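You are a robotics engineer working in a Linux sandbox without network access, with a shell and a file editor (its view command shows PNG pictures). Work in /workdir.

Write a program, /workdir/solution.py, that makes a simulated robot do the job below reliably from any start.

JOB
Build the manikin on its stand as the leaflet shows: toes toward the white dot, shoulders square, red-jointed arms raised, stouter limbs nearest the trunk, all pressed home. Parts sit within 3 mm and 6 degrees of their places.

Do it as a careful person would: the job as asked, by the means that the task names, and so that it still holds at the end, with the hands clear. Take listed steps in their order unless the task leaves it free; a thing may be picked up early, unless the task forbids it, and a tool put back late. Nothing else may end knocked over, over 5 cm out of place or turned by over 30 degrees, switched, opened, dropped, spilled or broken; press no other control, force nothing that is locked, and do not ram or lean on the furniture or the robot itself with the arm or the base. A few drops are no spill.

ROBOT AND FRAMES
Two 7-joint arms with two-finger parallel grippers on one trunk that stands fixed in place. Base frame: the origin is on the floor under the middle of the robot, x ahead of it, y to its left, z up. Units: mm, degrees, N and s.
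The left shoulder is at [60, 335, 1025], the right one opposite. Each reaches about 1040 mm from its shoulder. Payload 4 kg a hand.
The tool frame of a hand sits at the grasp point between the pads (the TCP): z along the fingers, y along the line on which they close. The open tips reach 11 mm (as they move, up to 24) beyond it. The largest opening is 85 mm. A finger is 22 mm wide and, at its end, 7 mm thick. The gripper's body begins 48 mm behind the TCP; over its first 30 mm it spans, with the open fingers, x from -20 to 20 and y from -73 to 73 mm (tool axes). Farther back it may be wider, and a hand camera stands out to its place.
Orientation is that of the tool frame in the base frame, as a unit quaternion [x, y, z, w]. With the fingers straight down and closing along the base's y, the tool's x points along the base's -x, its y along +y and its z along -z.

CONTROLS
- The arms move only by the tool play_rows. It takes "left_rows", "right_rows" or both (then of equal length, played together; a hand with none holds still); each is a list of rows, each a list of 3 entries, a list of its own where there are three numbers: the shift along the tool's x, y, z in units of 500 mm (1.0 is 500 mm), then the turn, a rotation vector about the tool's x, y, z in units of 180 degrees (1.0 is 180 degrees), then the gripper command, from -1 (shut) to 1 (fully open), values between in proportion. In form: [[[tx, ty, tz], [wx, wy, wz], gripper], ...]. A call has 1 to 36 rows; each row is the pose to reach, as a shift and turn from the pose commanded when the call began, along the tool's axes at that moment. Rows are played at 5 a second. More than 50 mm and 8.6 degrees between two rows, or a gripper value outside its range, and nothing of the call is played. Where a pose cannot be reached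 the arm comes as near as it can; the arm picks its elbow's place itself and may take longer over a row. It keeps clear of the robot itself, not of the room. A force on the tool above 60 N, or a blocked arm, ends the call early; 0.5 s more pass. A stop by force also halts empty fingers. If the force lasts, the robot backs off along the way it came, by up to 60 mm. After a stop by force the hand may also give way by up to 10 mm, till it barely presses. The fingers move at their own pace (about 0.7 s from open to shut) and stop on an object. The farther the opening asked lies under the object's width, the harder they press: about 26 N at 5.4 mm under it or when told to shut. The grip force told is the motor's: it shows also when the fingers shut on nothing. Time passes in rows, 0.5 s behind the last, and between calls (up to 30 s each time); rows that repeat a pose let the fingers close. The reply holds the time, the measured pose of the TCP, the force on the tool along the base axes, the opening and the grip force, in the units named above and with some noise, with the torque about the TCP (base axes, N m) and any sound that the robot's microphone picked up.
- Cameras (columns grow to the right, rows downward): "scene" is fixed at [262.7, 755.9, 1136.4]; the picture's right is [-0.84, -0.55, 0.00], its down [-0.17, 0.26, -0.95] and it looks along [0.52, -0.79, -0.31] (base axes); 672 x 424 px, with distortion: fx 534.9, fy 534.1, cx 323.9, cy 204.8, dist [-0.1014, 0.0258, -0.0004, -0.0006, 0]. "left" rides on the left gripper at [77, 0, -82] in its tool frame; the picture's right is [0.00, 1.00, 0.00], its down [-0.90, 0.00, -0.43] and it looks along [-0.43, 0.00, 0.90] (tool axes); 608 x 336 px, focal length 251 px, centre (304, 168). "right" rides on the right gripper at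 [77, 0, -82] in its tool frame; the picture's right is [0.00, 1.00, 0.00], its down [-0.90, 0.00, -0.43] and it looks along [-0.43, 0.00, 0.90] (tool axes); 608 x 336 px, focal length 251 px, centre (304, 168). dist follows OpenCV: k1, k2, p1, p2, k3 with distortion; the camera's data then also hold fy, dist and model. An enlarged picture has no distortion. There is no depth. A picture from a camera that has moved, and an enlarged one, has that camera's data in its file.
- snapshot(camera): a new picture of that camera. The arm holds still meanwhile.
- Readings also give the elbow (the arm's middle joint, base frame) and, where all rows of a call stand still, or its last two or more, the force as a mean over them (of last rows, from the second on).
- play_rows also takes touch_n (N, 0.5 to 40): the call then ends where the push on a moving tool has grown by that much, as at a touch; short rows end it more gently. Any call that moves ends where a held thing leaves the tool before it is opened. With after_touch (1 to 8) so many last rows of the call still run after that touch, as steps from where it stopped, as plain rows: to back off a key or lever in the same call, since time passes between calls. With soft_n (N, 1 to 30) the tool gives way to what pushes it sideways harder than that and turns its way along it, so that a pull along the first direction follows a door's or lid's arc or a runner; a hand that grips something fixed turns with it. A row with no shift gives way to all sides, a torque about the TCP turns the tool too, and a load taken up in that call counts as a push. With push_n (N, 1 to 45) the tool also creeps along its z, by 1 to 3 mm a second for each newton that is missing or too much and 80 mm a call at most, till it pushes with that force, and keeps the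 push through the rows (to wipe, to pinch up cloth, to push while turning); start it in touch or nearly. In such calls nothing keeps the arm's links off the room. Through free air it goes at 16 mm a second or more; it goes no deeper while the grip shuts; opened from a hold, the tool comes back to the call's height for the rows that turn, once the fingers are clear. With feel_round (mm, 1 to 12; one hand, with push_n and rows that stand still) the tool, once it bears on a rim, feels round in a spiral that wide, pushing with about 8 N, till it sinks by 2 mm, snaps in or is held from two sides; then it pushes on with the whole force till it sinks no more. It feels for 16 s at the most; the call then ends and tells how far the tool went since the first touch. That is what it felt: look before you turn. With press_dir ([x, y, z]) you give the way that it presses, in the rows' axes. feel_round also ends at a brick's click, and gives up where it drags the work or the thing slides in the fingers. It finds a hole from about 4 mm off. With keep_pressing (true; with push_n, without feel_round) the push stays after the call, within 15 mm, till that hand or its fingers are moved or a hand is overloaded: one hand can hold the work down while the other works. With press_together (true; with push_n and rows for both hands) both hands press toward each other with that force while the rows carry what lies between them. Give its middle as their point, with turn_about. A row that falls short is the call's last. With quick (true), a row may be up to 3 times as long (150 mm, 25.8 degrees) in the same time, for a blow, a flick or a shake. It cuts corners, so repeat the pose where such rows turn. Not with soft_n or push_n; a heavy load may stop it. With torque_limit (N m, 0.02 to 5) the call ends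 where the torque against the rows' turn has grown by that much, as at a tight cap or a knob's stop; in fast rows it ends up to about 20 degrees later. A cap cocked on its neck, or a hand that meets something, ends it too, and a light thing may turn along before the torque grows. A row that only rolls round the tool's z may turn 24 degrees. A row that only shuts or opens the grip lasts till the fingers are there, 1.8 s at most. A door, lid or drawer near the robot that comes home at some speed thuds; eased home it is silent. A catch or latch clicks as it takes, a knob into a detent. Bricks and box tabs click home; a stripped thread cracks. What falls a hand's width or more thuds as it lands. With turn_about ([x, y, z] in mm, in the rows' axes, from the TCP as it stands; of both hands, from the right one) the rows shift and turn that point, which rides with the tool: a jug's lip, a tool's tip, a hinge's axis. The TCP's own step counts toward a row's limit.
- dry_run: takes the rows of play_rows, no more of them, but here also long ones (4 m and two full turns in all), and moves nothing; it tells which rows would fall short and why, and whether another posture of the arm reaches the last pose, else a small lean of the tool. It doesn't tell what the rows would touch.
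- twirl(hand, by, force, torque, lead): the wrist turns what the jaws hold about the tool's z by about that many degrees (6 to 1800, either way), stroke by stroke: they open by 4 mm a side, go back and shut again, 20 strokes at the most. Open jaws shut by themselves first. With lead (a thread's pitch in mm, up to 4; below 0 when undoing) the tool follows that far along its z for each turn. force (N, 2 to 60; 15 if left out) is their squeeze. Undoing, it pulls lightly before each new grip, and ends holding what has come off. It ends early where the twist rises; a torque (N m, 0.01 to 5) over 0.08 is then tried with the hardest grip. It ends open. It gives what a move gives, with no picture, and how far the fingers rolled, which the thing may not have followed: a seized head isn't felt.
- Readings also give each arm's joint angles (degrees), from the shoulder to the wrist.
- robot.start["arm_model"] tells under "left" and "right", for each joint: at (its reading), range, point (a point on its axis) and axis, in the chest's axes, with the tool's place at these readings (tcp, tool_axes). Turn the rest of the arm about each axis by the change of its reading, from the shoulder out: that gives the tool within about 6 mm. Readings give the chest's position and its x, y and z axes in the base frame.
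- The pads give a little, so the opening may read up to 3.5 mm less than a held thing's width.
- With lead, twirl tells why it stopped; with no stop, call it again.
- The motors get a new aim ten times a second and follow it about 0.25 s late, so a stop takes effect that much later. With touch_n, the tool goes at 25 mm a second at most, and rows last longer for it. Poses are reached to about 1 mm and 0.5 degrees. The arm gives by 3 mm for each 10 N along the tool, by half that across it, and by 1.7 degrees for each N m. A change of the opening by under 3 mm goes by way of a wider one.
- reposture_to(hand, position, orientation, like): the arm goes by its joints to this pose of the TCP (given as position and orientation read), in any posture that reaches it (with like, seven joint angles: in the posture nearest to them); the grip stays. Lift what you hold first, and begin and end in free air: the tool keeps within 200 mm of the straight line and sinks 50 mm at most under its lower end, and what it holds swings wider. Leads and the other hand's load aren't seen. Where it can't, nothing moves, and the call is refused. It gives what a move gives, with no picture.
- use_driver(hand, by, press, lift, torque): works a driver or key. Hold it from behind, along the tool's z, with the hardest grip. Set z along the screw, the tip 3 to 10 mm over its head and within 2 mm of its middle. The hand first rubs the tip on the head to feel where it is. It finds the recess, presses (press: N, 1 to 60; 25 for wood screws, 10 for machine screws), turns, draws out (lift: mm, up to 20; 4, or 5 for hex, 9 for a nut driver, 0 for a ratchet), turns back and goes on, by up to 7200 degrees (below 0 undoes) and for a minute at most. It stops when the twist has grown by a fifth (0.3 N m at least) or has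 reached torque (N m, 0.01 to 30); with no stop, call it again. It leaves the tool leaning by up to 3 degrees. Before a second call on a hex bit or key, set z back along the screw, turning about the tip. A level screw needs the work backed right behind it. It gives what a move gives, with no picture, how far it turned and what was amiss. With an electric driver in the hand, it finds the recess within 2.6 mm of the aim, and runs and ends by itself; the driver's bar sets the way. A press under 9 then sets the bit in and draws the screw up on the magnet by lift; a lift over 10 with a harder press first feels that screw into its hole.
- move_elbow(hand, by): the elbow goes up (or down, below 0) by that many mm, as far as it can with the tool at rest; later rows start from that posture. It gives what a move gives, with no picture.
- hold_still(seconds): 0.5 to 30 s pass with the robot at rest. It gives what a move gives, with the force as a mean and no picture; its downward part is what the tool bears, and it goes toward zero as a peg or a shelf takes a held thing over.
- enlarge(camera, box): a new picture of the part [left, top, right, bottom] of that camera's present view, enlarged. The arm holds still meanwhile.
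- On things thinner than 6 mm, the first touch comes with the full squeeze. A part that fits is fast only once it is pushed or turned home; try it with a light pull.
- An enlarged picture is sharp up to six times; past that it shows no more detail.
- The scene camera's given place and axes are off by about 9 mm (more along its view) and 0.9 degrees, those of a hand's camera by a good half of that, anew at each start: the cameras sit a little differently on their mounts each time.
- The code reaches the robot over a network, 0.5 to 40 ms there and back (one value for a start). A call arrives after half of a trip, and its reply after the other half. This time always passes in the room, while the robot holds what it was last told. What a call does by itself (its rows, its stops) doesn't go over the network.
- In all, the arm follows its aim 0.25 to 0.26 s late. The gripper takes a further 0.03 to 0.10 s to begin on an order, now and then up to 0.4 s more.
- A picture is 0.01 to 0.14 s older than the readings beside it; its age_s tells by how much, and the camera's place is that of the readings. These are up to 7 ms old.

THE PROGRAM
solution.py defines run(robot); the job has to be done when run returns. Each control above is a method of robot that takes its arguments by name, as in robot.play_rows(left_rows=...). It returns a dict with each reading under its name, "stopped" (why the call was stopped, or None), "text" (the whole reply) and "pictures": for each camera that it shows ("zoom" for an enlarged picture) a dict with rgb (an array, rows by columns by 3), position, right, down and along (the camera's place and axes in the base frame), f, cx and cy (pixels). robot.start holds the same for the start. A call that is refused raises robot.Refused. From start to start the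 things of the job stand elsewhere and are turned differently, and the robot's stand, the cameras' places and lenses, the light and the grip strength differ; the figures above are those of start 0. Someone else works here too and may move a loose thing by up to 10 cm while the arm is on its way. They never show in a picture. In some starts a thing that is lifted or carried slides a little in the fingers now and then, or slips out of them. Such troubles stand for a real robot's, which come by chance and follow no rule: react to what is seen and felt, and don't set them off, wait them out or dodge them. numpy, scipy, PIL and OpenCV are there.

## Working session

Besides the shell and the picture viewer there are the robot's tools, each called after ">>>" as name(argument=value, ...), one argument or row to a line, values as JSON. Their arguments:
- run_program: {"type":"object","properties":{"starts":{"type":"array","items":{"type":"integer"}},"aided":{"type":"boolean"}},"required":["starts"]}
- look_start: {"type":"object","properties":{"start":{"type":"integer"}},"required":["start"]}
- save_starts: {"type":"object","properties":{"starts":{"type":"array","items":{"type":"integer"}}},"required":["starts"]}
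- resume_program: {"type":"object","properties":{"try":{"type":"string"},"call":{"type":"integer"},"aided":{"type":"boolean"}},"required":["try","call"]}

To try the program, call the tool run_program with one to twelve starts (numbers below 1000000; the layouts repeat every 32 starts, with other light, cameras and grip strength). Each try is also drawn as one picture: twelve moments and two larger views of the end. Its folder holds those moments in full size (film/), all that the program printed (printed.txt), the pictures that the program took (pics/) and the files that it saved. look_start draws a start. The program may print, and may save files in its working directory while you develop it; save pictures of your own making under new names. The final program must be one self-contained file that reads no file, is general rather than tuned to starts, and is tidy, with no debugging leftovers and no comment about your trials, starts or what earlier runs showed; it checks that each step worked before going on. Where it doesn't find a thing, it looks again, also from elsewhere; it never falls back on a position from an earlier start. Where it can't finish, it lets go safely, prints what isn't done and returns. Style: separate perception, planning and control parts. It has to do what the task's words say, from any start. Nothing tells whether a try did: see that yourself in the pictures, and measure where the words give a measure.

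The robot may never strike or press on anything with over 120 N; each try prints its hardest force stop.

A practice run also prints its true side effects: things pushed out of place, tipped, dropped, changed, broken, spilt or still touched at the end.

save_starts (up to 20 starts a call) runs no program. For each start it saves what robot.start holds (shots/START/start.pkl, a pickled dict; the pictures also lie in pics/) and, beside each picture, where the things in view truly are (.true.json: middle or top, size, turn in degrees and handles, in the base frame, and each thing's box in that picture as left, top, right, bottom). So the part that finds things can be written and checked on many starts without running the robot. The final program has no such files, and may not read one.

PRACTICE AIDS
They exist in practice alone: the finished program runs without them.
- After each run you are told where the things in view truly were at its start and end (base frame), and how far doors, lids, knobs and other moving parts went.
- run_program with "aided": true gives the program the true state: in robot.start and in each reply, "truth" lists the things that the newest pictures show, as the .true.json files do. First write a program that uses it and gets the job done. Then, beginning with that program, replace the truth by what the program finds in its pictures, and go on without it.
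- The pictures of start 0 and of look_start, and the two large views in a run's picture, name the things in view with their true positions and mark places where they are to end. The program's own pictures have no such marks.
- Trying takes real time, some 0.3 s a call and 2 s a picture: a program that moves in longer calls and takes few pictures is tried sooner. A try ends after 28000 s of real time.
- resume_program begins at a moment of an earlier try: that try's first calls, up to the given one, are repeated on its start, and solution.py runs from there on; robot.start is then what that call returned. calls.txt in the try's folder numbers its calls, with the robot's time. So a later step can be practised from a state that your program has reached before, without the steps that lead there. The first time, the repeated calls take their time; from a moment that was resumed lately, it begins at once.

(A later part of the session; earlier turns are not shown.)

```bash
cd /workdir && cat src/2_perception.py src/3_finding.py
```

```text
# ====================================================================== perception

@dataclass
class Mount:
    """How a hand's camera truly sits: a step in its own axes, and its arm's offset in the base frame."""
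    step: np.ndarray = field(default_factory=lambda: np.zeros(6))
    offset: np.ndarray = field(default_factory=lambda: np.zeros(3))

    def camera(self, told):
        return shift(self.offset) @ told @ pose_of(self.step)


class View:
    """One picture with its camera."""

    def __init__(self, picture, mount):
        axes = np.array([picture["right"], picture["down"], picture["along"]], float).T
        self.told = frame(Rotation.from_matrix(axes).as_matrix(), picture["position"])
        self.mount, self.focal = mount, picture["f"]
        self.middle = np.array([picture["cx"], picture["cy"]]) - 0.5
        self.rgb = cv2.GaussianBlur(picture["rgb"].astype(np.float32), (0, 0), 0.8)
        self.size = np.array(self.rgb.shape[1::-1])
        red, green, blue = np.log(self.rgb + 8).transpose(2, 0, 1)
        self.warmth, self.yellowness = red - blue, 2 * green - red - blue
        self.tones = np.dstack([self.warmth, self.yellowness, (red + green + blue) / 6])

    @property
    def pose(self):
        return self.mount.camera(self.told)

    @property
    def tool(self):
        return shift(self.mount.offset) @ self.told @ inverse(CAMERA_MOUNT)

    def project(self, points, pose=None):
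        seen = apply(inverse(self.pose if pose is None else pose), points)
        return self.middle + self.focal * seen[..., :2] / np.maximum(seen[..., 2:], 1)

    def ray(self, pixel):
        pixel = np.asarray(pixel, float)
        return np.append((pixel - self.middle) / self.focal, np.ones(pixel.shape[:-1] + (1,)), -1) @ self.pose[:3, :3].T

    def on_level(self, pixel, height):
        eye, ray = self.pose[:3, 3], self.ray(pixel)
        return eye + ray * (height - eye[2]) / np.minimum(ray[..., 2:], -1e-6)

    def scale(self, point):
        """Pixels for each mm at that point."""
        return self.focal / max(apply(inverse(self.pose), point)[2], 1)

    def shows(self, pixels, border=3):
        return ((pixels >= border) & (pixels <= self.size - 1 - border)).all(-1)

    def silhouette(self, bodies, materials=None):
        mask = np.zeros(self.warmth.shape, np.uint8)
        for body in bodies:
            for piece in body.kind.pieces:
                if materials is None or piece.material in materials:
                    pixels = np.clip(self.project(apply(body.pose, piece.points)), -4000, 4000)
                    cv2.fillConvexPoly(mask, cv2.convexHull((pixels * 8).astype(np.int32)), 1, shift=3)
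        return mask > 0

    def edge_maps(self, slack):
        """For each of eight directions, how strong an edge lies within slack pixels."""
        tones = cv2.GaussianBlur(self.tones, (0, 0), 0.8)
        across, down = (cv2.Sobel(tones, -1, dx, 1 - dx) / 8 for dx in (1, 0))
        xx, xy, yy = (across * across).sum(2), (across * down).sum(2), (down * down).sum(2)
        strength = np.clip(np.sqrt(xx + yy) / 0.06 - 0.25, 0, 1)
        direction = np.arctan2(2 * xy, xx - yy)
        disc = cv2.getStructuringElement(cv2.MORPH_ELLIPSE, (2 * slack + 1,) * 2)
        return np.array([cv2.GaussianBlur(cv2.dilate(strength * np.maximum(np.cos(direction - angle), 0) ** 2, disc),
                                          (0, 0), 0.6 * slack) for angle in np.arange(8) * np.pi / 4])

    def edges(self, pixels, normals, reach):
        """The colour edges next to these pixels along their normals: how far off, and whether there is one."""
        steps = np.arange(-reach - 2, reach + 2.01, 0.5)
        at = (pixels[:, None] + steps[:, None] * normals[:, None]).astype(np.float32)
        tones, rgb = (np.linalg.norm(np.gradient(cv2.remap(image, at, None, cv2.INTER_LINEAR,
                                                           borderMode=cv2.BORDER_REPLICATE), axis=1), axis=2) * 2
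                      for image in (self.tones, self.rgb))
        peaks = (tones >= np.roll(tones, 1, 1)) & (tones >= np.roll(tones, -1, 1)) & (abs(steps) <= reach)
        merit = np.sqrt(tones) * peaks * np.exp(-0.5 * (steps / reach) ** 2)
        best = merit.argmax(1)
        rows = np.arange(len(best))
        weight = rgb ** 3 * (abs(steps - steps[best, None]) <= 2) + 1e-9
        return (weight * steps).sum(1) / weight.sum(1), (merit[rows, best] > 0) & (tones[rows, best] > 0.035)


@dataclass
class Outline:
    """Points of a body, in its own frame, that lie on its visible outline in a view."""
    view: View
    points: np.ndarray
    normals: np.ndarray
    piece: np.ndarray

    def only(self, keep):
        return Outline(self.view, self.points[keep], self.normals[keep], self.piece[keep])


def trace(body, view, others=(), spacing=4.0):
    """The outline of a body's pieces, without what is hidden or lies against the same material."""
    points, normals, owners = [], [], []
    for index, piece in enumerate(body.kind.pieces):
        pixels = view.project(apply(body.pose, piece.points))
        ring = cv2.convexHull(pixels.astype(np.float32), returnPoints=False)[:, 0]
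        ring = np.r_[ring, ring[0]]
        sides = np.diff(pixels[ring], axis=0)
        along = np.r_[0, np.cumsum(np.linalg.norm(sides, axis=1))]
        at = np.linspace(0, along[-1], int(np.clip(along[-1] / spacing, 8, 200)) + 1)[1:] - 1e-3
        points.append(np.column_stack([np.interp(at, along, column) for column in piece.points[ring].T]))
        normals.append(unit(sides[np.searchsorted(along, at) - 1] @ [[0, -1], [1, 0]]))
        owners.append(np.full(len(at), index))
    outline = Outline(view, *map(np.concatenate, (points, normals, owners)))
    outline = outline.only(view.shows(view.project(apply(body.pose, outline.points))))

    camera = view.pose
    beside = apply(body.pose, outline.points) + outline.normals @ camera[:3, :2].T * 1.5 / view.scale(body.centre)
    materials = np.array([piece.material for piece in body.kind.pieces])[outline.piece]
    keep = np.ones(len(beside), bool)
    for other in (body, *others):
        eye, ends = apply(inverse(other.pose), camera[:3, 3]), apply(inverse(other.pose), beside)
        for index, piece in enumerate(other.kind.pieces):
            near = keep & (np.linalg.norm(np.cross(unit(ends - eye), piece.centre - eye), axis=1) < piece.radius)
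            if other is body:
                near &= outline.piece != index
            if near.any():
                enters, leaves = piece.crossing(eye, ends[near])
                keep[near] = (enters >= leaves) | ((enters > 0.9995) & (materials[near] != piece.material))
    return outline.only(keep)


def search(outlines, place, spread):
    """The step, within about three spreads, whose pose place(step) lays the outlines best on edges."""
    random = np.random.default_rng(0)
    steps = np.vstack([np.zeros(6), random.normal(size=(2500, 6)) * spread * 1.3])
    for slack, scatter in ((6, 0.25), (3, 0.1), (2, 0)):
        poses, merit = place(steps), -0.008 * ((steps / spread) ** 2).sum(1)
        for outline in outlines:
            few = outline.only(slice(None, None, len(outline.points) // 90 + 1))
            pixels = np.clip(outline.view.project(apply(poses, few.points)).round(), 0, outline.view.size - 1).astype(int)
            direction = (bearing(few.normals) / 22.5).round().astype(int) % 8
            merit += outline.view.edge_maps(slack)[direction, pixels[..., 1], pixels[..., 0]].mean(1)
        best = steps[np.argsort(-merit)[:30]]
        steps = np.vstack([best, np.repeat(best, 40, 0) + random.normal(size=(1200, 6)) * spread * scatter])
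    return best[0]


@dataclass
class Fit:
    """A fitted body, and for each view which points of its outline lie on an edge."""
    body: Body
    hits: list

    @property
    def support(self):
        """The share of the outline that lies on edges."""
        return np.concatenate(self.hits).mean() if self.hits else 0.0

    @property
    def good(self):
        return self.support > 0.62


def fit(body, views, spread, others=(), about=None, wide=True):
    """Lays a body's outline on the edges in the views.

    spread says how far it may shift and turn along the axes of the pose about (the base's, at its centre)."""
    spread = np.maximum(spread, 1e-3)
    about = shift(body.centre) if about is None else about

    def place(step):
        return about @ pose_of(step) @ inverse(about) @ body.pose

    def outlines_at(step):
        outlines = [trace(Body(body.kind, place(step)), view, others) for view in views]
        return [outline for outline in outlines if len(outline.points) >= 12]

    def match(step, reach):
        for outline in outlines_at(step):
            pixels = outline.view.project(apply(place(step), outline.points))
            off, found = outline.view.edges(pixels, outline.normals, reach)
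            yield outline, pixels + off[:, None] * outline.normals, found, off

    def misses(step, matches):
        pose = place(step)
        return np.concatenate([((outline.view.project(apply(pose, outline.points)) - edge) * outline.normals).sum(1)[found]
                               for outline, edge, found, _ in matches] + [np.zeros(0)])

    step = search(outlines_at(np.zeros(6)), place, spread) if wide else np.zeros(6)
    for reach in (5, 4, 3, 2.5):
        matches = list(match(step, reach))
        for _ in range(3):
            miss = misses(step, matches)
            slopes = np.column_stack([(misses(step + nudge, matches) - miss) * 100 for nudge in np.eye(6) * 0.01])
            weighted = slopes.T * 0.25 / (1 + (miss / (0.4 * reach)) ** 2)
            step = step - np.linalg.solve(weighted @ slopes + np.diag(spread ** -2.0), weighted @ miss + step / spread ** 2)
    return Fit(Body(body.kind, place(step)), [found & (abs(off) < 2) for _, _, found, off in match(step, 3)])


def register(view, body, others):
    """Shifts a view's camera so that it shows a body where that is known to be; gives whether the body was seen."""
    found = fit(body, [view], [1.5, 1.5, 1.5, 0, 0, 0], others)
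    if found.good:
        view.told = shift(body.centre - found.body.centre) @ view.told
    return found.good


def plan_view(view, image, height, xs, ys):
    """An image of the view, laid flat on a level plane over the grid xs, ys."""
    grid = np.dstack(np.meshgrid(xs, ys, [height], indexing="ij"))
    return cv2.remap(image, view.project(grid).astype(np.float32), None, cv2.INTER_LINEAR, borderMode=cv2.BORDER_REPLICATE)


def spot_stand(view, table):
    """Roughly where the middle of the stand's top is: the most disc-like patch of brown on the table."""
    xs, ys = np.arange(520, 960, 3.0), np.arange(-420, 420, 3.0)
    brown = plan_view(view, np.clip(view.warmth - view.yellowness, 0, 1), table + STAND_HEIGHT / 2, xs, ys)
    radius = np.hypot(*np.mgrid[-27:28, -27:28]) * 3
    disc, ring = radius < STAND_RADIUS - 6, (radius > STAND_RADIUS + 10) & (radius < 81)
    match = cv2.filter2D(brown, -1, disc / disc.sum() - ring / ring.sum())
    row, column = np.unravel_index(match.argmax(), match.shape)
    return np.array([xs[row], ys[column], table + STAND_HEIGHT]) if match.max() > 0.2 else None


def find_stand(view, middle, others=()):
    """Fits the stand near that middle: first its rim, then the white dot and the pins."""
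    disc = Body(Kind("disc", 0, STAND.pieces[0]), shift(middle + (0, 6, 0)))
    disc = fit(disc, [view], [5, 5, 4, 0, 0, 0], others).body
    poses = [disc.pose @ shift(0, -6, 0) @ turn("z", yaw) @ shift(0, 6, 0) for yaw in range(0, 360, 3)]
    circle = np.c_[np.cos(np.arange(12) * np.pi / 6), np.sin(np.arange(12) * np.pi / 6), np.zeros(12)]
    inner, outer = (cv2.remap(np.log(view.rgb[..., 2] + 8), view.project(apply(np.array(poses), STAND.pieces[1].centre + r * circle))
                              .astype(np.float32), None, cv2.INTER_LINEAR, borderMode=cv2.BORDER_REPLICATE) for r in (3, 10))
    stand = Body(STAND, poses[np.argmax(inner.mean(1) - outer.mean(1))])
    return fit(stand, [view], [2, 2, 2, 0.5, 0.5, 3], others)


def calibrate(sightings, mounts):
    """Sets the mounts so that all sightings (view, fitted stand) agree, and gives the stand."""
    seen = [inverse(view.pose) @ stand.pose for view, stand in sightings]
    level = levelled(sightings[0][1].pose)

    def misses(x):
        mounts[0].step, mounts[1].step, mounts[1].offset = x[:6], x[6:12], x[12:15]
        stand = level @ pose_of([*x[15:18], 0, 0, x[18]])
        out = [x[:15] / ([4] * 3 + [0.4] * 3 + [4] * 3 + [0.4] * 3 + [1] * 3)]
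        for (view, _), relative in zip(sightings, seen):
            found = view.pose @ relative
            miss, ray = found[:3, 3] - stand[:3, 3], unit(stand[:3, 3] - view.pose[:3, 3])
            out += [np.cross(ray, miss) / 0.15, [ray @ miss / 1.0], step_of(inverse(stand) @ found)[3:] / (0.6, 0.6, 0.25)]
        return np.concatenate(out)

    start = np.r_[mounts[0].step, mounts[1].step, mounts[1].offset, np.zeros(4)]
    x = least_squares(misses, least_squares(misses, start).x, loss="soft_l1", f_scale=1.5).x
    return Body(STAND, level @ pose_of([*x[15:18], 0, 0, x[18]])), np.sqrt(np.mean(misses(x) ** 2))


def find_mats(view, table):
    """The blue mats that lie wholly in the view."""
    xs, ys = np.arange(540, 960, 2.0), np.arange(-560, 560, 2.0)
    warmth = plan_view(view, view.warmth, table + MAT_HEIGHT, xs, ys)
    blue = cv2.morphologyEx((warmth < np.median(warmth) - 0.27).astype(np.uint8), cv2.MORPH_OPEN, np.ones((5, 5), np.uint8))
    for contour in cv2.findContours(blue, cv2.RETR_EXTERNAL, cv2.CHAIN_APPROX_SIMPLE)[0]:
        (row, column), (length, width), angle = cv2.minAreaRect(contour[..., ::-1].copy())
        pose = shift(xs[0] + 2 * row, ys[0] + 2 * column, table) @ turn("z", angle)
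        mat = Body(Kind("mat", 180, block((-length, -width, 0), (length, width, MAT_HEIGHT))), pose)
        if min(length, width) > 40 and view.shows(view.project(apply(pose, mat.kind.points))).all():
            yield mat


@dataclass
class Patch:
    """A patch of wood colour in a view: its pixels, their middle, and about where that lies."""
    rows: np.ndarray
    columns: np.ndarray
    pixel: np.ndarray
    spot: np.ndarray
    whole: bool


def patches(view, ground, known):
    """The patches of wood colour, of a part's size, that the known bodies don't explain."""
    scale = view.scale(view.on_level(view.size / 2, ground.table))
    window = np.ones((int(50 * scale) | 1,) * 2, np.uint8)
    backdrop = cv2.morphologyEx(cv2.medianBlur(view.warmth, 5), cv2.MORPH_OPEN, window)
    wood = (view.warmth - backdrop > 0.22 + 0.35 * np.clip(-backdrop, 0, 1)) | (view.rgb[..., :2].min(2) > 245)
    brush = np.ones((3, 3), np.uint8)
    stand, parts = (cv2.dilate(view.silhouette(bodies).astype(np.uint8), brush, iterations=int(scale) + 1) > 0
                    for bodies in ([ground.stand], [body for body in known if body is not ground.stand]))
    if (stand & ~parts).any():
        warmth, yellowness, _ = np.median(view.tones[stand & ~parts], 0)
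        wood[stand] = ((abs(view.yellowness - yellowness) > 0.2) & (view.warmth > 0.5 * warmth))[stand]
    wood &= ~parts
    count, labels, boxes, middles = cv2.connectedComponentsWithStats(cv2.morphologyEx(wood.astype(np.uint8), cv2.MORPH_OPEN, brush))
    for label in range(1, count):
        left, top, width, height, area = boxes[label]
        spot = view.on_level(middles[label], ground.table + 22)
        if 45 < area / view.scale(spot) ** 2 < 4000:
            rows, columns = np.nonzero(labels == label)
            if np.percentile(view.warmth[rows, columns], 85) > 0.25:
                whole = view.shows(np.array([[left, top], [left + width, top + height]]), 2).all()
                yield Patch(rows, columns, middles[label], spot, whole)


def overlap(body, view, patch):
    """How well a body's silhouette covers a patch, and its pose slid along the ground to where it does so best."""
    corner = np.array([patch.columns.min(), patch.rows.min()]) - 40
    drawn = np.zeros((np.ptp(patch.rows) + 80, np.ptp(patch.columns) + 80), np.uint8)
    for piece in body.kind.pieces[::-1]:
        hull = cv2.convexHull(((view.project(apply(body.pose, piece.points)) - corner) * 8).astype(np.int32))
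        cv2.fillConvexPoly(drawn, hull, 1 if piece.material == "steel" else 2, shift=3)
    moments = cv2.moments((drawn == 2).astype(np.uint8))
    middle = np.array([moments["m10"], moments["m01"]]) / max(moments["m00"], 1)
    move = (patch.pixel - corner - middle).round().astype(int)
    covered = np.roll(drawn, move[::-1], (0, 1))[patch.rows - corner[1], patch.columns - corner[0]]
    slide = view.on_level(patch.pixel, body.centre[2]) - view.on_level(middle + corner, body.centre[2])
    return (covered == 2).sum() / (moments["m00"] + (covered == 0).sum()), shift(slide) @ body.pose


def rest_on(ground, kind, orientation, view, pixel):
    """A body in that orientation, resting on the ground where its middle shows at the pixel."""
    rise = apply(kind.set_down(orientation, np.zeros(3)), kind.centre)[2]
    for level in ground.table + np.array([STAND_HEIGHT, MAT_HEIGHT, 0]):
        spot = view.on_level(pixel, level + rise) - rise * UP
        if ground.level(spot) >= level - 0.1:
            break
    return Body(kind, kind.set_down(orientation, spot))


def identify(view, patch, kinds, ground, others):
    """The part of these kinds, standing or lying, that explains a patch best, with a score; None where none does."""
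    guesses = []
    for kind in kinds:
        for index, rest in enumerate(kind.rests):
            headings = range(0, 360 if index else max(kind.period, 1), 15)
            tried = [(*overlap(rest_on(ground, kind, turn("z", heading) @ rest, view, patch.pixel), view, patch), kind)
                     for heading in headings]
            tried.sort(key=lambda guess: -guess[0])
            guesses += [(share - 0.03 * (index > 0), pose, kind) for share, pose, kind in tried[:1 + (kind is FOOT)]]
    guesses.sort(key=lambda guess: -guess[0])
    results = []
    for share, pose, kind in guesses[:5]:
        if share > max(0.5, guesses[0][0] - 0.1):
            body = Body(kind, pose)
            lean = 0 if body.upright else 3
            found = fit(body, [view], [1, 1, 0.3, lean, lean, 6 if kind.period or lean else 0], others)
            if found.good:
                results.append((found.support + overlap(found.body, view, patch)[0] - 0.02 * lean, found.body))
    return max(results, key=lambda result: result[0], default=(0, None))
```

```bash
cd /workdir && cat src/4_planning.py
```

```text
# ======================================================================== planning

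SIDES = {"left": 1, "right": -1}
WRIST_LENGTH, LONGEST_REACH = 309.5, 724.0
OPEN_TO_PICK, OPEN_TO_RELEASE = 11.0, 3.5
BACK_OFF, STAND_OFF = 45.0, 27.0


def box_distance(points, boxes):
    outside = np.maximum(boxes[:, 0] - points[..., None, :], points[..., None, :] - boxes[:, 1])
    return np.linalg.norm(np.maximum(outside, 0), axis=-1) + np.minimum(outside.max(-1), 0)


def clearance(pose, boxes, bodies, ground, enough=6.0):
    """The smallest gap between boxes at that pose and the bodies or the ground, counted up to enough."""
    shares = np.array(list(itertools.product((0, 0.5, 1), repeat=3)))[:, None]
    points = apply(pose, (boxes[:, 0] + shares * (boxes[:, 1] - boxes[:, 0])).reshape(-1, 3))
    gap = min(enough, (points[:, 2] - ground.level(points, 3)).min())
    if gap < 0:
        return gap
    bodies, to_boxes = [*bodies, *ground.pegs], inverse(pose)
    rough = box_distance(apply(to_boxes, [body.centre for body in bodies]), boxes)
    for body, distances in zip(bodies, rough):
        near = distances - body.kind.radius < gap
        if near.any():
            gap = min(gap, box_distance(apply(to_boxes @ body.pose, body.kind.skin), boxes[near]).min())
    return gap


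class Reach:
    """What tool poses suit an arm.  Poses that have just failed are shunned."""

    def __init__(self, side, shoulder):
        self.side, self.shoulder, self.shunned = side, shoulder, []

    def stretch(self, tool):
        return np.linalg.norm(tool[..., :3, 3] - WRIST_LENGTH * tool[..., :3, 2] - self.shoulder, axis=-1)

    def strain(self, tool):
        """A cost that grows as the arm stretches or twists, infinite out of reach."""
        stretch, outward = self.stretch(tool), unit((tool[..., :3, 3] - self.shoulder) * (1, 1, 0))
        twist = abs(wrapped(bearing(tool[..., :3, 1]) + 90 - bearing(outward)))
        cost = (np.maximum(stretch - 670, 0) / 40) ** 2 + (twist / 70) ** 2 + 10 * abs(tool[..., 2, 1])
        cost += np.maximum(-self.side * tool[..., 1, 3] - 80, 0) / 100
        for pose in self.shunned:
            cost += 3 * (np.linalg.norm(((tool - pose) * (1, 1, 1, 0.01)), axis=(-2, -1)) < 0.4)
        possible = (stretch < LONGEST_REACH) & (stretch > 380) & (tool[..., 2, 2] < 0.3)
        return np.where(possible & ((tool[..., :3, 2] * outward).sum(-1) > -0.35), cost, np.inf)

    def home(self, height):
        return shift(600, 270 * self.side, height) @ leaning(-10 * self.side, 42)

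    def staging(self, tool, table):
        """A pose high over the arm's own side, turned like this one, at which it can change its posture."""
        poses = np.array([frame(tool[:3, :3], (x, 320 * self.side, table + 240)) for x in range(480, 760, 20)])
        return poses[np.argmin(abs(self.stretch(poses) - 560))]


@dataclass
class Grasp:
    """The tool's pose in the part's frame, the part's width there, and how much worse it is than the best."""
    tool: np.ndarray
    width: float
    cost: float


@cache
def grasps(kind, usual):
    """Ways to hold a part with the jaws closing square to its axis, best first: the usual ones, or all."""
    spins = {0: [0], 180: [0, 10, -10, 20, -20, 90], 360: [0, 180] if usual else [0, 180, 90, -90]}[kind.period]
    leans, rolls = ((35, 45), (0,)) if usual else ((25, 35, 45, 55, 65, 72, 80, 90, 100, 115, 135, 155), (0, 180))
    pad_points = [(0, 11), (0, 7), (0, 4), (5, 6), (-5, 6), (7, 4), (-7, 4), (8, 3), (-8, 3), (9, 2), (-9, 2)]
    found = []
    for spin, lean, roll, (front, height) in itertools.product(spins, leans, rolls, GRIP_POINTS[kind]):
        tool = shift(0, front, height) @ leaning(90 + spin, lean) @ turn("z", roll)
        around = apply(inverse(tool), kind.skin)
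        across_jaws = around[np.hypot(around[:, 0], around[:, 2]) < 9, 1]
        width, middle = np.ptp(across_jaws), (across_jaws.min() + across_jaws.max()) / 2
        skew = abs(wrapped(spin, 90))
        may_roll = 2 * (kind is HAND and spin != 90)
        for across, depth in pad_points:
            margin = min(11 - abs(across), depth) - width / 3 * np.sin(np.radians(skew))
            cost = 0.4 * max(7 - margin, 0) + max(3 - margin, 0) + (skew / 14) ** 2 + abs(lean - 42) / 15 + 0.1 * abs(front)
            cost += may_roll
            found.append(Grasp(tool @ shift(-across, middle, depth - fingertip(width)), width, cost))
    return sorted(found, key=lambda grasp: grasp.cost)


def alike(kind):
    """The turns that leave a part looking the same."""
    return np.array([turn("z", angle) for angle in range(0, 360, kind.period or 10)])


def best_pose(reach, grasp, poses, gap_at, limit):
    """Of the part's poses the one that costs the least strain and tightness, if that's under the limit: cost and pose."""
    tools = poses @ grasp.tool
    strains, best = reach.strain(tools), (limit, None)
    for index in np.argsort(strains):
        if strains[index] >= best[0]:
            break
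        gap = gap_at(tools[index])
        if gap >= 0.5 and strains[index] + 2.5 / gap - 2.5 / 6 < best[0]:
            best = strains[index] + 2.5 / gap - 2.5 / 6, poses[index]
    return best


def plan_taking(reach, grasp, poses, bodies, ground, limit=np.inf):
    def gap_at(tool):
        gap = clearance(tool, gripper_boxes(grasp.width), bodies, ground)
        return gap if gap < 0.5 else min(gap, clearance(tool, gripper_boxes(grasp.width + OPEN_TO_PICK), bodies, ground))

    return best_pose(reach, grasp, poses, gap_at, limit)


def plan_leaving(reach, grasp, poses, bodies, ground, limit=np.inf):
    def gap_at(tool):
        boxes = gripper_boxes(grasp.width + OPEN_TO_RELEASE)
        gap = clearance(tool, boxes, bodies, ground)
        return gap if gap < 0.5 else min(gap, *[clearance(shift(rise * UP) @ tool, boxes, bodies, ground) for rise in (5, 11)])

    return best_pose(reach, grasp, poses, gap_at, limit)


@dataclass
class Move:
    """One part's way: the hand, the grasp, and the part's pose as it is taken and as it is left."""
    hand: str
    part: Body
    grasp: Grasp
    taken: np.ndarray
    left: np.ndarray
    cost: float


def plan_move(reaches, part, goals, bodies, ground):
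    """The best way for either hand to bring a part to one of the goal poses, or None."""
    others = [body for body in bodies if body is not part]
    here, there = part.pose @ alike(part.kind), np.concatenate([goal @ alike(part.kind) for goal in goals])
    best, limit = None, 30.0
    for usual in (True, False):
        for grasp, (hand, reach) in itertools.product(grasps(part.kind, usual), reaches.items()):
            least = grasp.cost + reach.strain(there @ grasp.tool).min()
            if least >= limit:
                continue
            cost, taken = plan_taking(reach, grasp, here, others, ground, limit - least)
            if taken is not None:
                more, left = plan_leaving(reach, grasp, there, others, ground, limit - grasp.cost - cost)
                if left is not None:
                    limit = grasp.cost + cost + more
                    best = Move(hand, part, grasp, taken, left, limit)
        if limit < 8:
            break
    return best


def plan_step(reaches, parts, seats, bodies, ground):
    """The next move of a leaflet's step, chosen so that the step's other part can follow: the move and its seat's index."""
    options = []
    for part, seat in itertools.product(parts, range(len(seats))):
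        move = plan_move(reaches, part, [seats[seat]], bodies, ground)
        if move is None:
            continue
        rest = [body for body in bodies if body is not part] + [Body(part.kind, move.left)]
        later = [plan_move(reaches, other, [seats[1 - seat]], rest, ground) for other in parts if other is not part and len(seats) > 1]
        options.append((move.cost + sum(then.cost if then else 30 for then in later), move, seat))
    return min(options, key=lambda option: option[0], default=(0, None, None))[1:]


def free_spot(side, bodies, ground):
    """A roomy, level spot in easy reach on that side."""
    spots = np.array([(x, y * side, 0.0) for x in range(620, 730, 10) for y in range(100, 440, 10)])
    spots[:, 2] = ground.level(spots)
    room = np.min([np.linalg.norm((spots - body.centre)[:, :2], axis=1) - body.kind.radius for body in [*bodies, *ground.pegs]], 0)
    level = ground.level(spots, 35) == ground.level(spots, -35)
    return spots[np.argmax(np.minimum(room, 60) - 100 * ~level - 0.08 * np.linalg.norm(spots[:, :2] - (660, 220 * side), axis=1))]


def ways_to_set_down(kind):
    """Orientations in which a part can be let go, each with the one that it then rests in.  A foot drops on its sole."""
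    tilts = [turn("x", 40), turn("x", -40), turn("y", 28), turn("y", -28)] if kind is FOOT else []
    ways = [(rest, rest) for rest in kind.rests] + [(tilt, np.eye(4)) for tilt in tilts]
    return [(turn("z", heading) @ held, turn("z", heading) @ rest) for held, rest in ways for heading in (-90, 0, 180, 90)]


def plan_relay(reaches, part, seats, bodies, ground):
    """A move that sets a part down anew: so that it can go on to one of the seats, or at least nearer.  None if there is none."""
    others, options = [body for body in bodies if body is not part], []
    for side, (held, rest) in itertools.product(SIDES.values(), ways_to_set_down(part.kind)):
        spot = free_spot(side, others, ground)
        move = plan_move(reaches, part, [part.kind.set_down(held, spot)], bodies, ground)
        if move:
            onward = plan_move(reaches, Body(part.kind, part.kind.set_down(rest, spot)), seats, others, ground)
            options.append((move.cost + (onward.cost if onward else 40 + 10 * rest[0, 2]), move))
    return min(options, key=lambda option: option[0], default=(0, None))[1]


def between(start, end, step=35.0, twist=7.5):
    """Poses along the straight way from start to end, without start."""
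    change = step_of(inverse(start) @ end)
    count = int(np.ceil(max(np.linalg.norm(change[:3]) / step, np.linalg.norm(change[3:]) / twist, 1)))
    return list(start @ pose_of(np.arange(1, count + 1)[:, None] / count * change))


def at_height(pose, height):
    return shift(max(height - pose[2, 3], 0) * UP) @ pose


def route(reach, start, end, opening, bodies, ground, held=None):
    """Waypoints from start to end that keep the hand, and the body it holds (in the tool frame), clear."""
    boxes = gripper_boxes(opening)

    def gap_at(tool):
        gap = clearance(tool, boxes, bodies, ground, 14)
        if held is not None:
            bounds = np.array([[held.kind.points.min(0), held.kind.points.max(0)]])
            gap = min(gap, clearance(tool @ held.pose, bounds, bodies, ground, 14))
        return gap

    def shortfall(way):
        poses = [pose for a, b in zip([start] + way, way) for pose in between(a, b, 10, 5)]
        return max(min(14, *[gap - 1 + 0.2 * np.linalg.norm(pose[:3, 3] - last[:3, 3]) for last, gap in ends]) - gap_at(pose)
                   for pose in poses)

    ends = [(start, gap_at(start)), (end, gap_at(end))]
    top = max(start[2, 3], end[2, 3])
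    ways = [[end]]
    for rise in (0, 25, 55, 100):
        over = [at_height(start, top + rise), at_height(end, top + rise)]
        ways += [[over[0], end], [over[1], end], over + [end]]
    for rise in (0, 60, 130):
        ways.append([at_height(start, top + rise), reach.home(max(top + rise, ground.table + 150)), at_height(end, top + rise), end])
    tried = []
    for way in ways:
        tried.append(shortfall(way))
        if tried[-1] <= 0:
            return way
    return ways[int(np.argmin(tried))]


def looking_at(point, heading, lean, distance, above=0.0, aside=0.0, roll=0.0):
    """The tool pose from which the camera sees the point that far above and aside of its picture's middle."""
    tool = leaning(heading, lean) @ turn("z", roll)
    ray = unit(np.array([np.tan(np.radians(aside)), -np.tan(np.radians(above)), 1]))
    return shift(point - apply(tool @ CAMERA_MOUNT, ray * distance)) @ tool


def hands_apart(one, other):
    """The gap between two hands at these tool poses, each taken from its fingers to behind its wrist."""
    spine = np.array([[0, 0, z] for z in range(0, -400, -30)] + [[70, 0, -85]])
    return np.linalg.norm(apply(one, spine)[:, None] - apply(other, spine), axis=2).min() - 120


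def watching_pose(reach, point, table, busy=()):
    """A pose from which a hand sees the point from its own side, clear of the other hand's busy poses."""
    poses = []
    for distance, direction in ((250, 70), (260, 85), (290, 95), (340, 95), (420, 85)):
        tool = leaning(-reach.side * (direction - 45), 50)
        eye = point - apply(turn("z", -reach.side * direction), [distance, 0, 0])
        eye[2] = max(point[2] + 0.66 * distance, table + 215)
        poses.append(shift(eye - apply(tool, CAMERA_MOUNT[:3, 3])) @ tool)
        while reach.stretch(poses[-1]) > LONGEST_REACH - 15:
            poses[-1] = shift(-10, 0, 0) @ poses[-1]
        if all(hands_apart(poses[-1], pose) > 50 for pose in busy):
            break
    return poses[-1]


class Joints:
    """An arm's joints, to name the posture that it should take."""

    def __init__(self, model, chest, side):
        self.side, self.at, self.limits = side, np.array(model["at"]), np.transpose(model["range"])
        self.points, self.axes = apply(chest, model["point"]), unit(np.array(model["axis"]) @ chest[:3, :3].T)
        self.tool = chest @ frame(np.transpose(model["tool_axes"]), model["tcp"])

    def forward(self, angles):
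        """The tool's pose and the joints' places."""
        pose, places = np.eye(4), []
        for point, axis, change in zip(self.points, self.axes, angles - self.at):
            places.append(apply(pose, point))
            pose = pose @ shift(point) @ pose_of(np.r_[0, 0, 0, axis * change]) @ shift(-point)
        return pose @ self.tool, places

    def postures(self, goal, swivel=40):
        """Sets of joint angles for a tool pose, best first, with the elbow swung outward from straight up."""
        def misses(angles):
            tool, (_, shoulder, _, elbow, _, wrist, _) = self.forward(angles)
            outward = unit(np.cross(UP, wrist - shoulder))
            upward = np.cross(unit(wrist - shoulder), outward)
            swung = np.degrees(np.arctan2((elbow - shoulder) @ outward * self.side, (elbow - shoulder) @ upward))
            return np.r_[step_of(inverse(goal) @ tool) * (1, 1, 1, 3, 3, 3), 0.1 * (swung - swivel)]

        wrists = [(90, 40, -70), (20, 40, 90), (90, 40, 140), (-60, -40, 70), (-60, -40, -70), (90, -40, 0)]
        tries = [least_squares(misses, [-20, 55, -55, 95, *wrist], bounds=self.limits, max_nfev=40) for wrist in wrists]
        found = []
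        for result in sorted(tries, key=lambda result: round(result.cost, 1)):
            if not found or result.cost < 20 and all(abs(result.x - angles).max() > 60 for angles in found):
                found.append(result.x)
        return found
```

```bash
cd /workdir && cat src/5_control.py
```

```text
# ========================================================================= control

class Setback(Exception):
    """A step did not work; looking again and trying anew may help."""


class Arm:
    """One arm with its gripper and camera."""

    def __init__(self, robot, name):
        self.robot, self.name, self.reading = robot, name, robot.start
        chest = frame(np.transpose(robot.start["chest axes"]), robot.start["chest position"])
        self.joints = Joints(robot.start["arm_model"][name], chest, SIDES[name])
        self.reach = Reach(SIDES[name], self.joints.points[1])
        self.mount, self.bias = Mount(), np.zeros(3)
        self.opening, self.held, self.snaps = 85.0, None, 0

    # ----- readings

    def call(self, control, **arguments):
        try:
            return getattr(self.robot, control)(**arguments)
        except self.robot.Refused as refusal:
            raise Setback(f"the {self.name} arm refused: {refusal}")

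    def note(self, reading):
        """Takes in the reply to a move, and gives why that was stopped, if it was."""
        self.reading = reading
        heard = "".join(re.findall("^heard.*", reading["text"], re.MULTILINE))
        self.snaps += heard.count("snap") - heard.count("pop")
        if self.held and (self.width < 3 or "left the tool" in (reading["stopped"] or "")):
            lost, self.held = self.held, None
            raise Setback(f"the {lost.kind.name} slipped out of the fingers")
        return reading["stopped"]

    def read(self, what):
        return np.array(self.reading[f"{self.name}_{what}"], float)

    @property
    def pose(self):
        """The tool's pose in the frame in which the cameras measure."""
        return frame(Rotation.from_quat(self.read("orientation")).as_matrix(), self.read("position") + self.bias)

    @property
    def width(self):
        return float(self.read("gripper_width"))

    @property
    def force(self):
        return self.read("mean force" if f"{self.name}_mean force" in self.reading else "contact_force")

    @property
    def load(self):
        """The held part where it is now."""
        return Body(self.held.kind, self.pose @ self.held.pose)

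    # ----- moves

    def rows(self, poses):
        steps = [step_of(inverse(self.pose) @ pose) for pose in poses]
        command = float(np.clip(self.opening / 42.5 - 1, -1, 1))
        return {f"{self.name}_rows": [[(step[:3] / 500).tolist(), (step[3:] / 180).tolist(), command] for step in steps]}

    def play(self, poses, **options):
        return self.note(self.call("play_rows", **self.rows(poses), **options))

    def can_follow(self, way):
        verdict = self.call("dry_run", **self.rows(way))["text"]
        return all(float(mm) < 3 and float(degrees) < 2 for mm, degrees in re.findall(r"short by ([\d.]+) mm and ([\d.]+)", verdict))

    def follow(self, way, step=35.0, **options):
        """Moves along the waypoints; gives why it was stopped, if it was."""
        poses = [pose for a, b in zip([self.pose] + way, way) for pose in between(a, b, step, 7)]
        while poses:
            batch, poses = poses[:18], poses[18:]
            stopped = self.play(batch + batch[-1:] * (1 if poses else 2), **options)
            if stopped:
                return stopped
        return None

    def go(self, *way, step=35.0):
        """Moves along the waypoints through free air, and makes sure that it has arrived."""
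        for way in (list(way), [way[-1]], [way[-1]]):
            stopped = self.follow(way, step)
            if stopped:
                raise Setback(f"the {self.name} arm was {stopped}")
            miss = step_of(inverse(self.pose) @ way[-1])
            if np.linalg.norm(miss[:3]) < 3 and np.linalg.norm(miss[3:]) < 2:
                return
        raise Setback(f"the {self.name} arm does not reach its pose")

    def nudge(self, offset):
        """A short shift in the base frame, from the pose last commanded."""
        poses = between(self.pose, shift(offset) @ self.pose, 1.5)
        self.play(poses + poses[-1:] * 2)

    def settle(self, pose, within):
        """Nudges the tool, whose joints move by small jumps, till it is that near the pose: ahead, along the jaws and up."""
        axes = np.array([np.cross(pose[:3, 1], UP), pose[:3, 1], UP])
        for _ in range(5):
            miss = pose[:3, 3] - self.pose[:3, 3]
            if np.linalg.norm(axes @ miss / within) < 1:
                return
            self.nudge(0.6 * miss)

    def reposture(self, pose, like):
        """Goes to a pose by the joints, into the posture nearest to those angles; gives whether there was a way."""
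        try:
            reading = self.robot.reposture_to(hand=self.name, position=(pose[:3, 3] - self.bias).tolist(), like=like.tolist(),
                                              orientation=Rotation.from_matrix(pose[:3, :3]).as_quat().tolist())
        except self.robot.Refused:
            return False
        return not self.note(reading)

    def set_fingers(self, opening):
        self.opening = float(np.clip(opening, 0, 85))
        self.play([self.pose] * 3)

    def grip(self, kind, grasp):
        self.set_fingers(0)
        if abs(self.width - grasp.width + 1) > 3.5:
            self.set_fingers(grasp.width + OPEN_TO_PICK)
            raise Setback(f"the fingers missed the {kind.name}")
        self.held = Body(kind, inverse(grasp.tool))

    def let_go(self):
        self.held = None
        self.set_fingers(self.width + OPEN_TO_RELEASE)

    def withdraw(self):
        self.go(*[self.pose @ shift(0, 0, -distance) for distance in (3, 8, 16, 30, 60)])

    def ease(self, rest, down):
        """Gives way to what pushes the tool sideways, while going down by so much; gives the force then."""
        self.nudge(0.17 * (self.force - rest) * (1, 1, 0) - down * UP)
        return self.force - rest

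    def unload(self, rest):
        """Backs off until the tool barely presses."""
        for _ in range(8):
            force = self.force - rest
            if force[2] < 2.5 and np.linalg.norm(force[:2]) < 1.5:
                return
            self.ease(rest, -np.clip(0.7 * (force[2] - 1.5), 0, 5))

    # ----- pictures

    def take_in(self, picture):
        view = View(picture, self.mount)
        self.bias = view.tool[:3, 3] - self.read("position")
        return view

    def snapshot(self):
        return self.take_in(self.call("snapshot", camera=self.name)["pictures"][self.name])

    def zoom(self, points, margin=12.0):
        """An enlarged picture of those of the points that are in view, with a margin in mm; None if there are none."""
        whole = self.robot.start["pictures"][self.name]
        size = np.array(whole["rgb"].shape[1::-1])
        seen = apply(inverse(self.pose @ CAMERA_MOUNT @ pose_of(self.mount.step)), np.atleast_2d(points))
        seen = seen[seen[:, 2] > 30]
        pixels = np.array([whole["cx"], whole["cy"]]) + whole["f"] * seen[:, :2] / seen[:, 2:]
        pixels = pixels[((pixels > 0) & (pixels < size)).all(1)]
        if not len(pixels):
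            return None
        share = np.clip(((np.ptp(pixels, axis=0) + 2 * margin * whole["f"] / seen[:, 2].mean()) / size).max(), 1 / 6, 1)
        corner = np.clip((pixels.min(0) + pixels.max(0) - share * size) / 2, 0, size * (1 - share))
        box = np.r_[corner, corner + share * size].round().astype(int).tolist()
        return self.take_in(self.call("enlarge", camera=self.name, box=box)["pictures"]["zoom"])


class Insertion:
    """Puts the held part on its pin by feel.  seat is the tool's pose with the part home.

    A part is home when it snaps; the hip block, or a part that may have snapped before, when it stands a firm push."""

    def __init__(self, arm, seat, again=False):
        self.arm, self.seat, self.rest, self.home = arm, seat, arm.force, False
        self.pin_length = 15 if arm.held.kind is HIP else 8
        self.silent = again or arm.held.kind is HIP
        arm.snaps = 0

    @property
    def offset(self):
        return self.arm.pose[:3, 3] - self.seat[:3, 3]

    @property
    def on_pin(self):
        return self.home or self.offset[2] < self.pin_length - 2

    def press(self):
        """Presses down, giving way sideways, till the part is home or goes no farther; gives whether it is on the pin."""
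        arm = self.arm
        for _ in range(14):
            if self.offset[2] > 3 and (arm.force - self.rest)[2] < 1:
                arm.follow([shift((-0.5 - self.offset[2]) * UP) @ arm.pose], step=1.5, touch_n=4)
            down = self.offset[2] < 1.5 and arm.snaps > 0
            push = arm.ease(self.rest, 0.0 if down else np.clip(0.4 * (arm.force - self.rest)[2], 1.5, 3))[2]
            self.home = arm.snaps > 0 or self.silent and self.offset[2] < 1.5 and push > 6
            if self.home and self.offset[2] < 1.5 or push > (10 if self.on_pin else 5):
                break
            if self.offset[2] < -5:
                raise Setback(f"the {arm.held.kind.name} meets no pin")
        on_pin = self.on_pin
        arm.unload(self.rest)
        return on_pin

    def find_pin(self):
        """Lowers the part; while it lands on its rim, hops to where the pin most likely is.  Gives whether it went on."""
        aims = np.mgrid[-3:3.1:0.25, -3:3.1:0.25].reshape(2, -1).T
        chance = (1 + (aims ** 2).sum(1) / 2) ** -3

        def catches(offsets):
            return 1 / (1 + (np.linalg.norm(offsets, axis=-1) / 1.1) ** 4)

        height = self.pin_length + 1.7
        for _ in range(4):
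            above = shift(aims[np.argmax(catches(aims[:, None] - aims) @ chance)], height) @ self.seat
            self.arm.go(at_height(self.arm.pose, above[2, 3]), above, step=3)
            self.arm.settle(above, (0.5, 0.5, 1.2))
            if self.press():
                return True
            chance *= 1 - 0.9 * catches(aims - self.offset[:2])
            height = max(height, self.offset[2] + 2)
        return False
```

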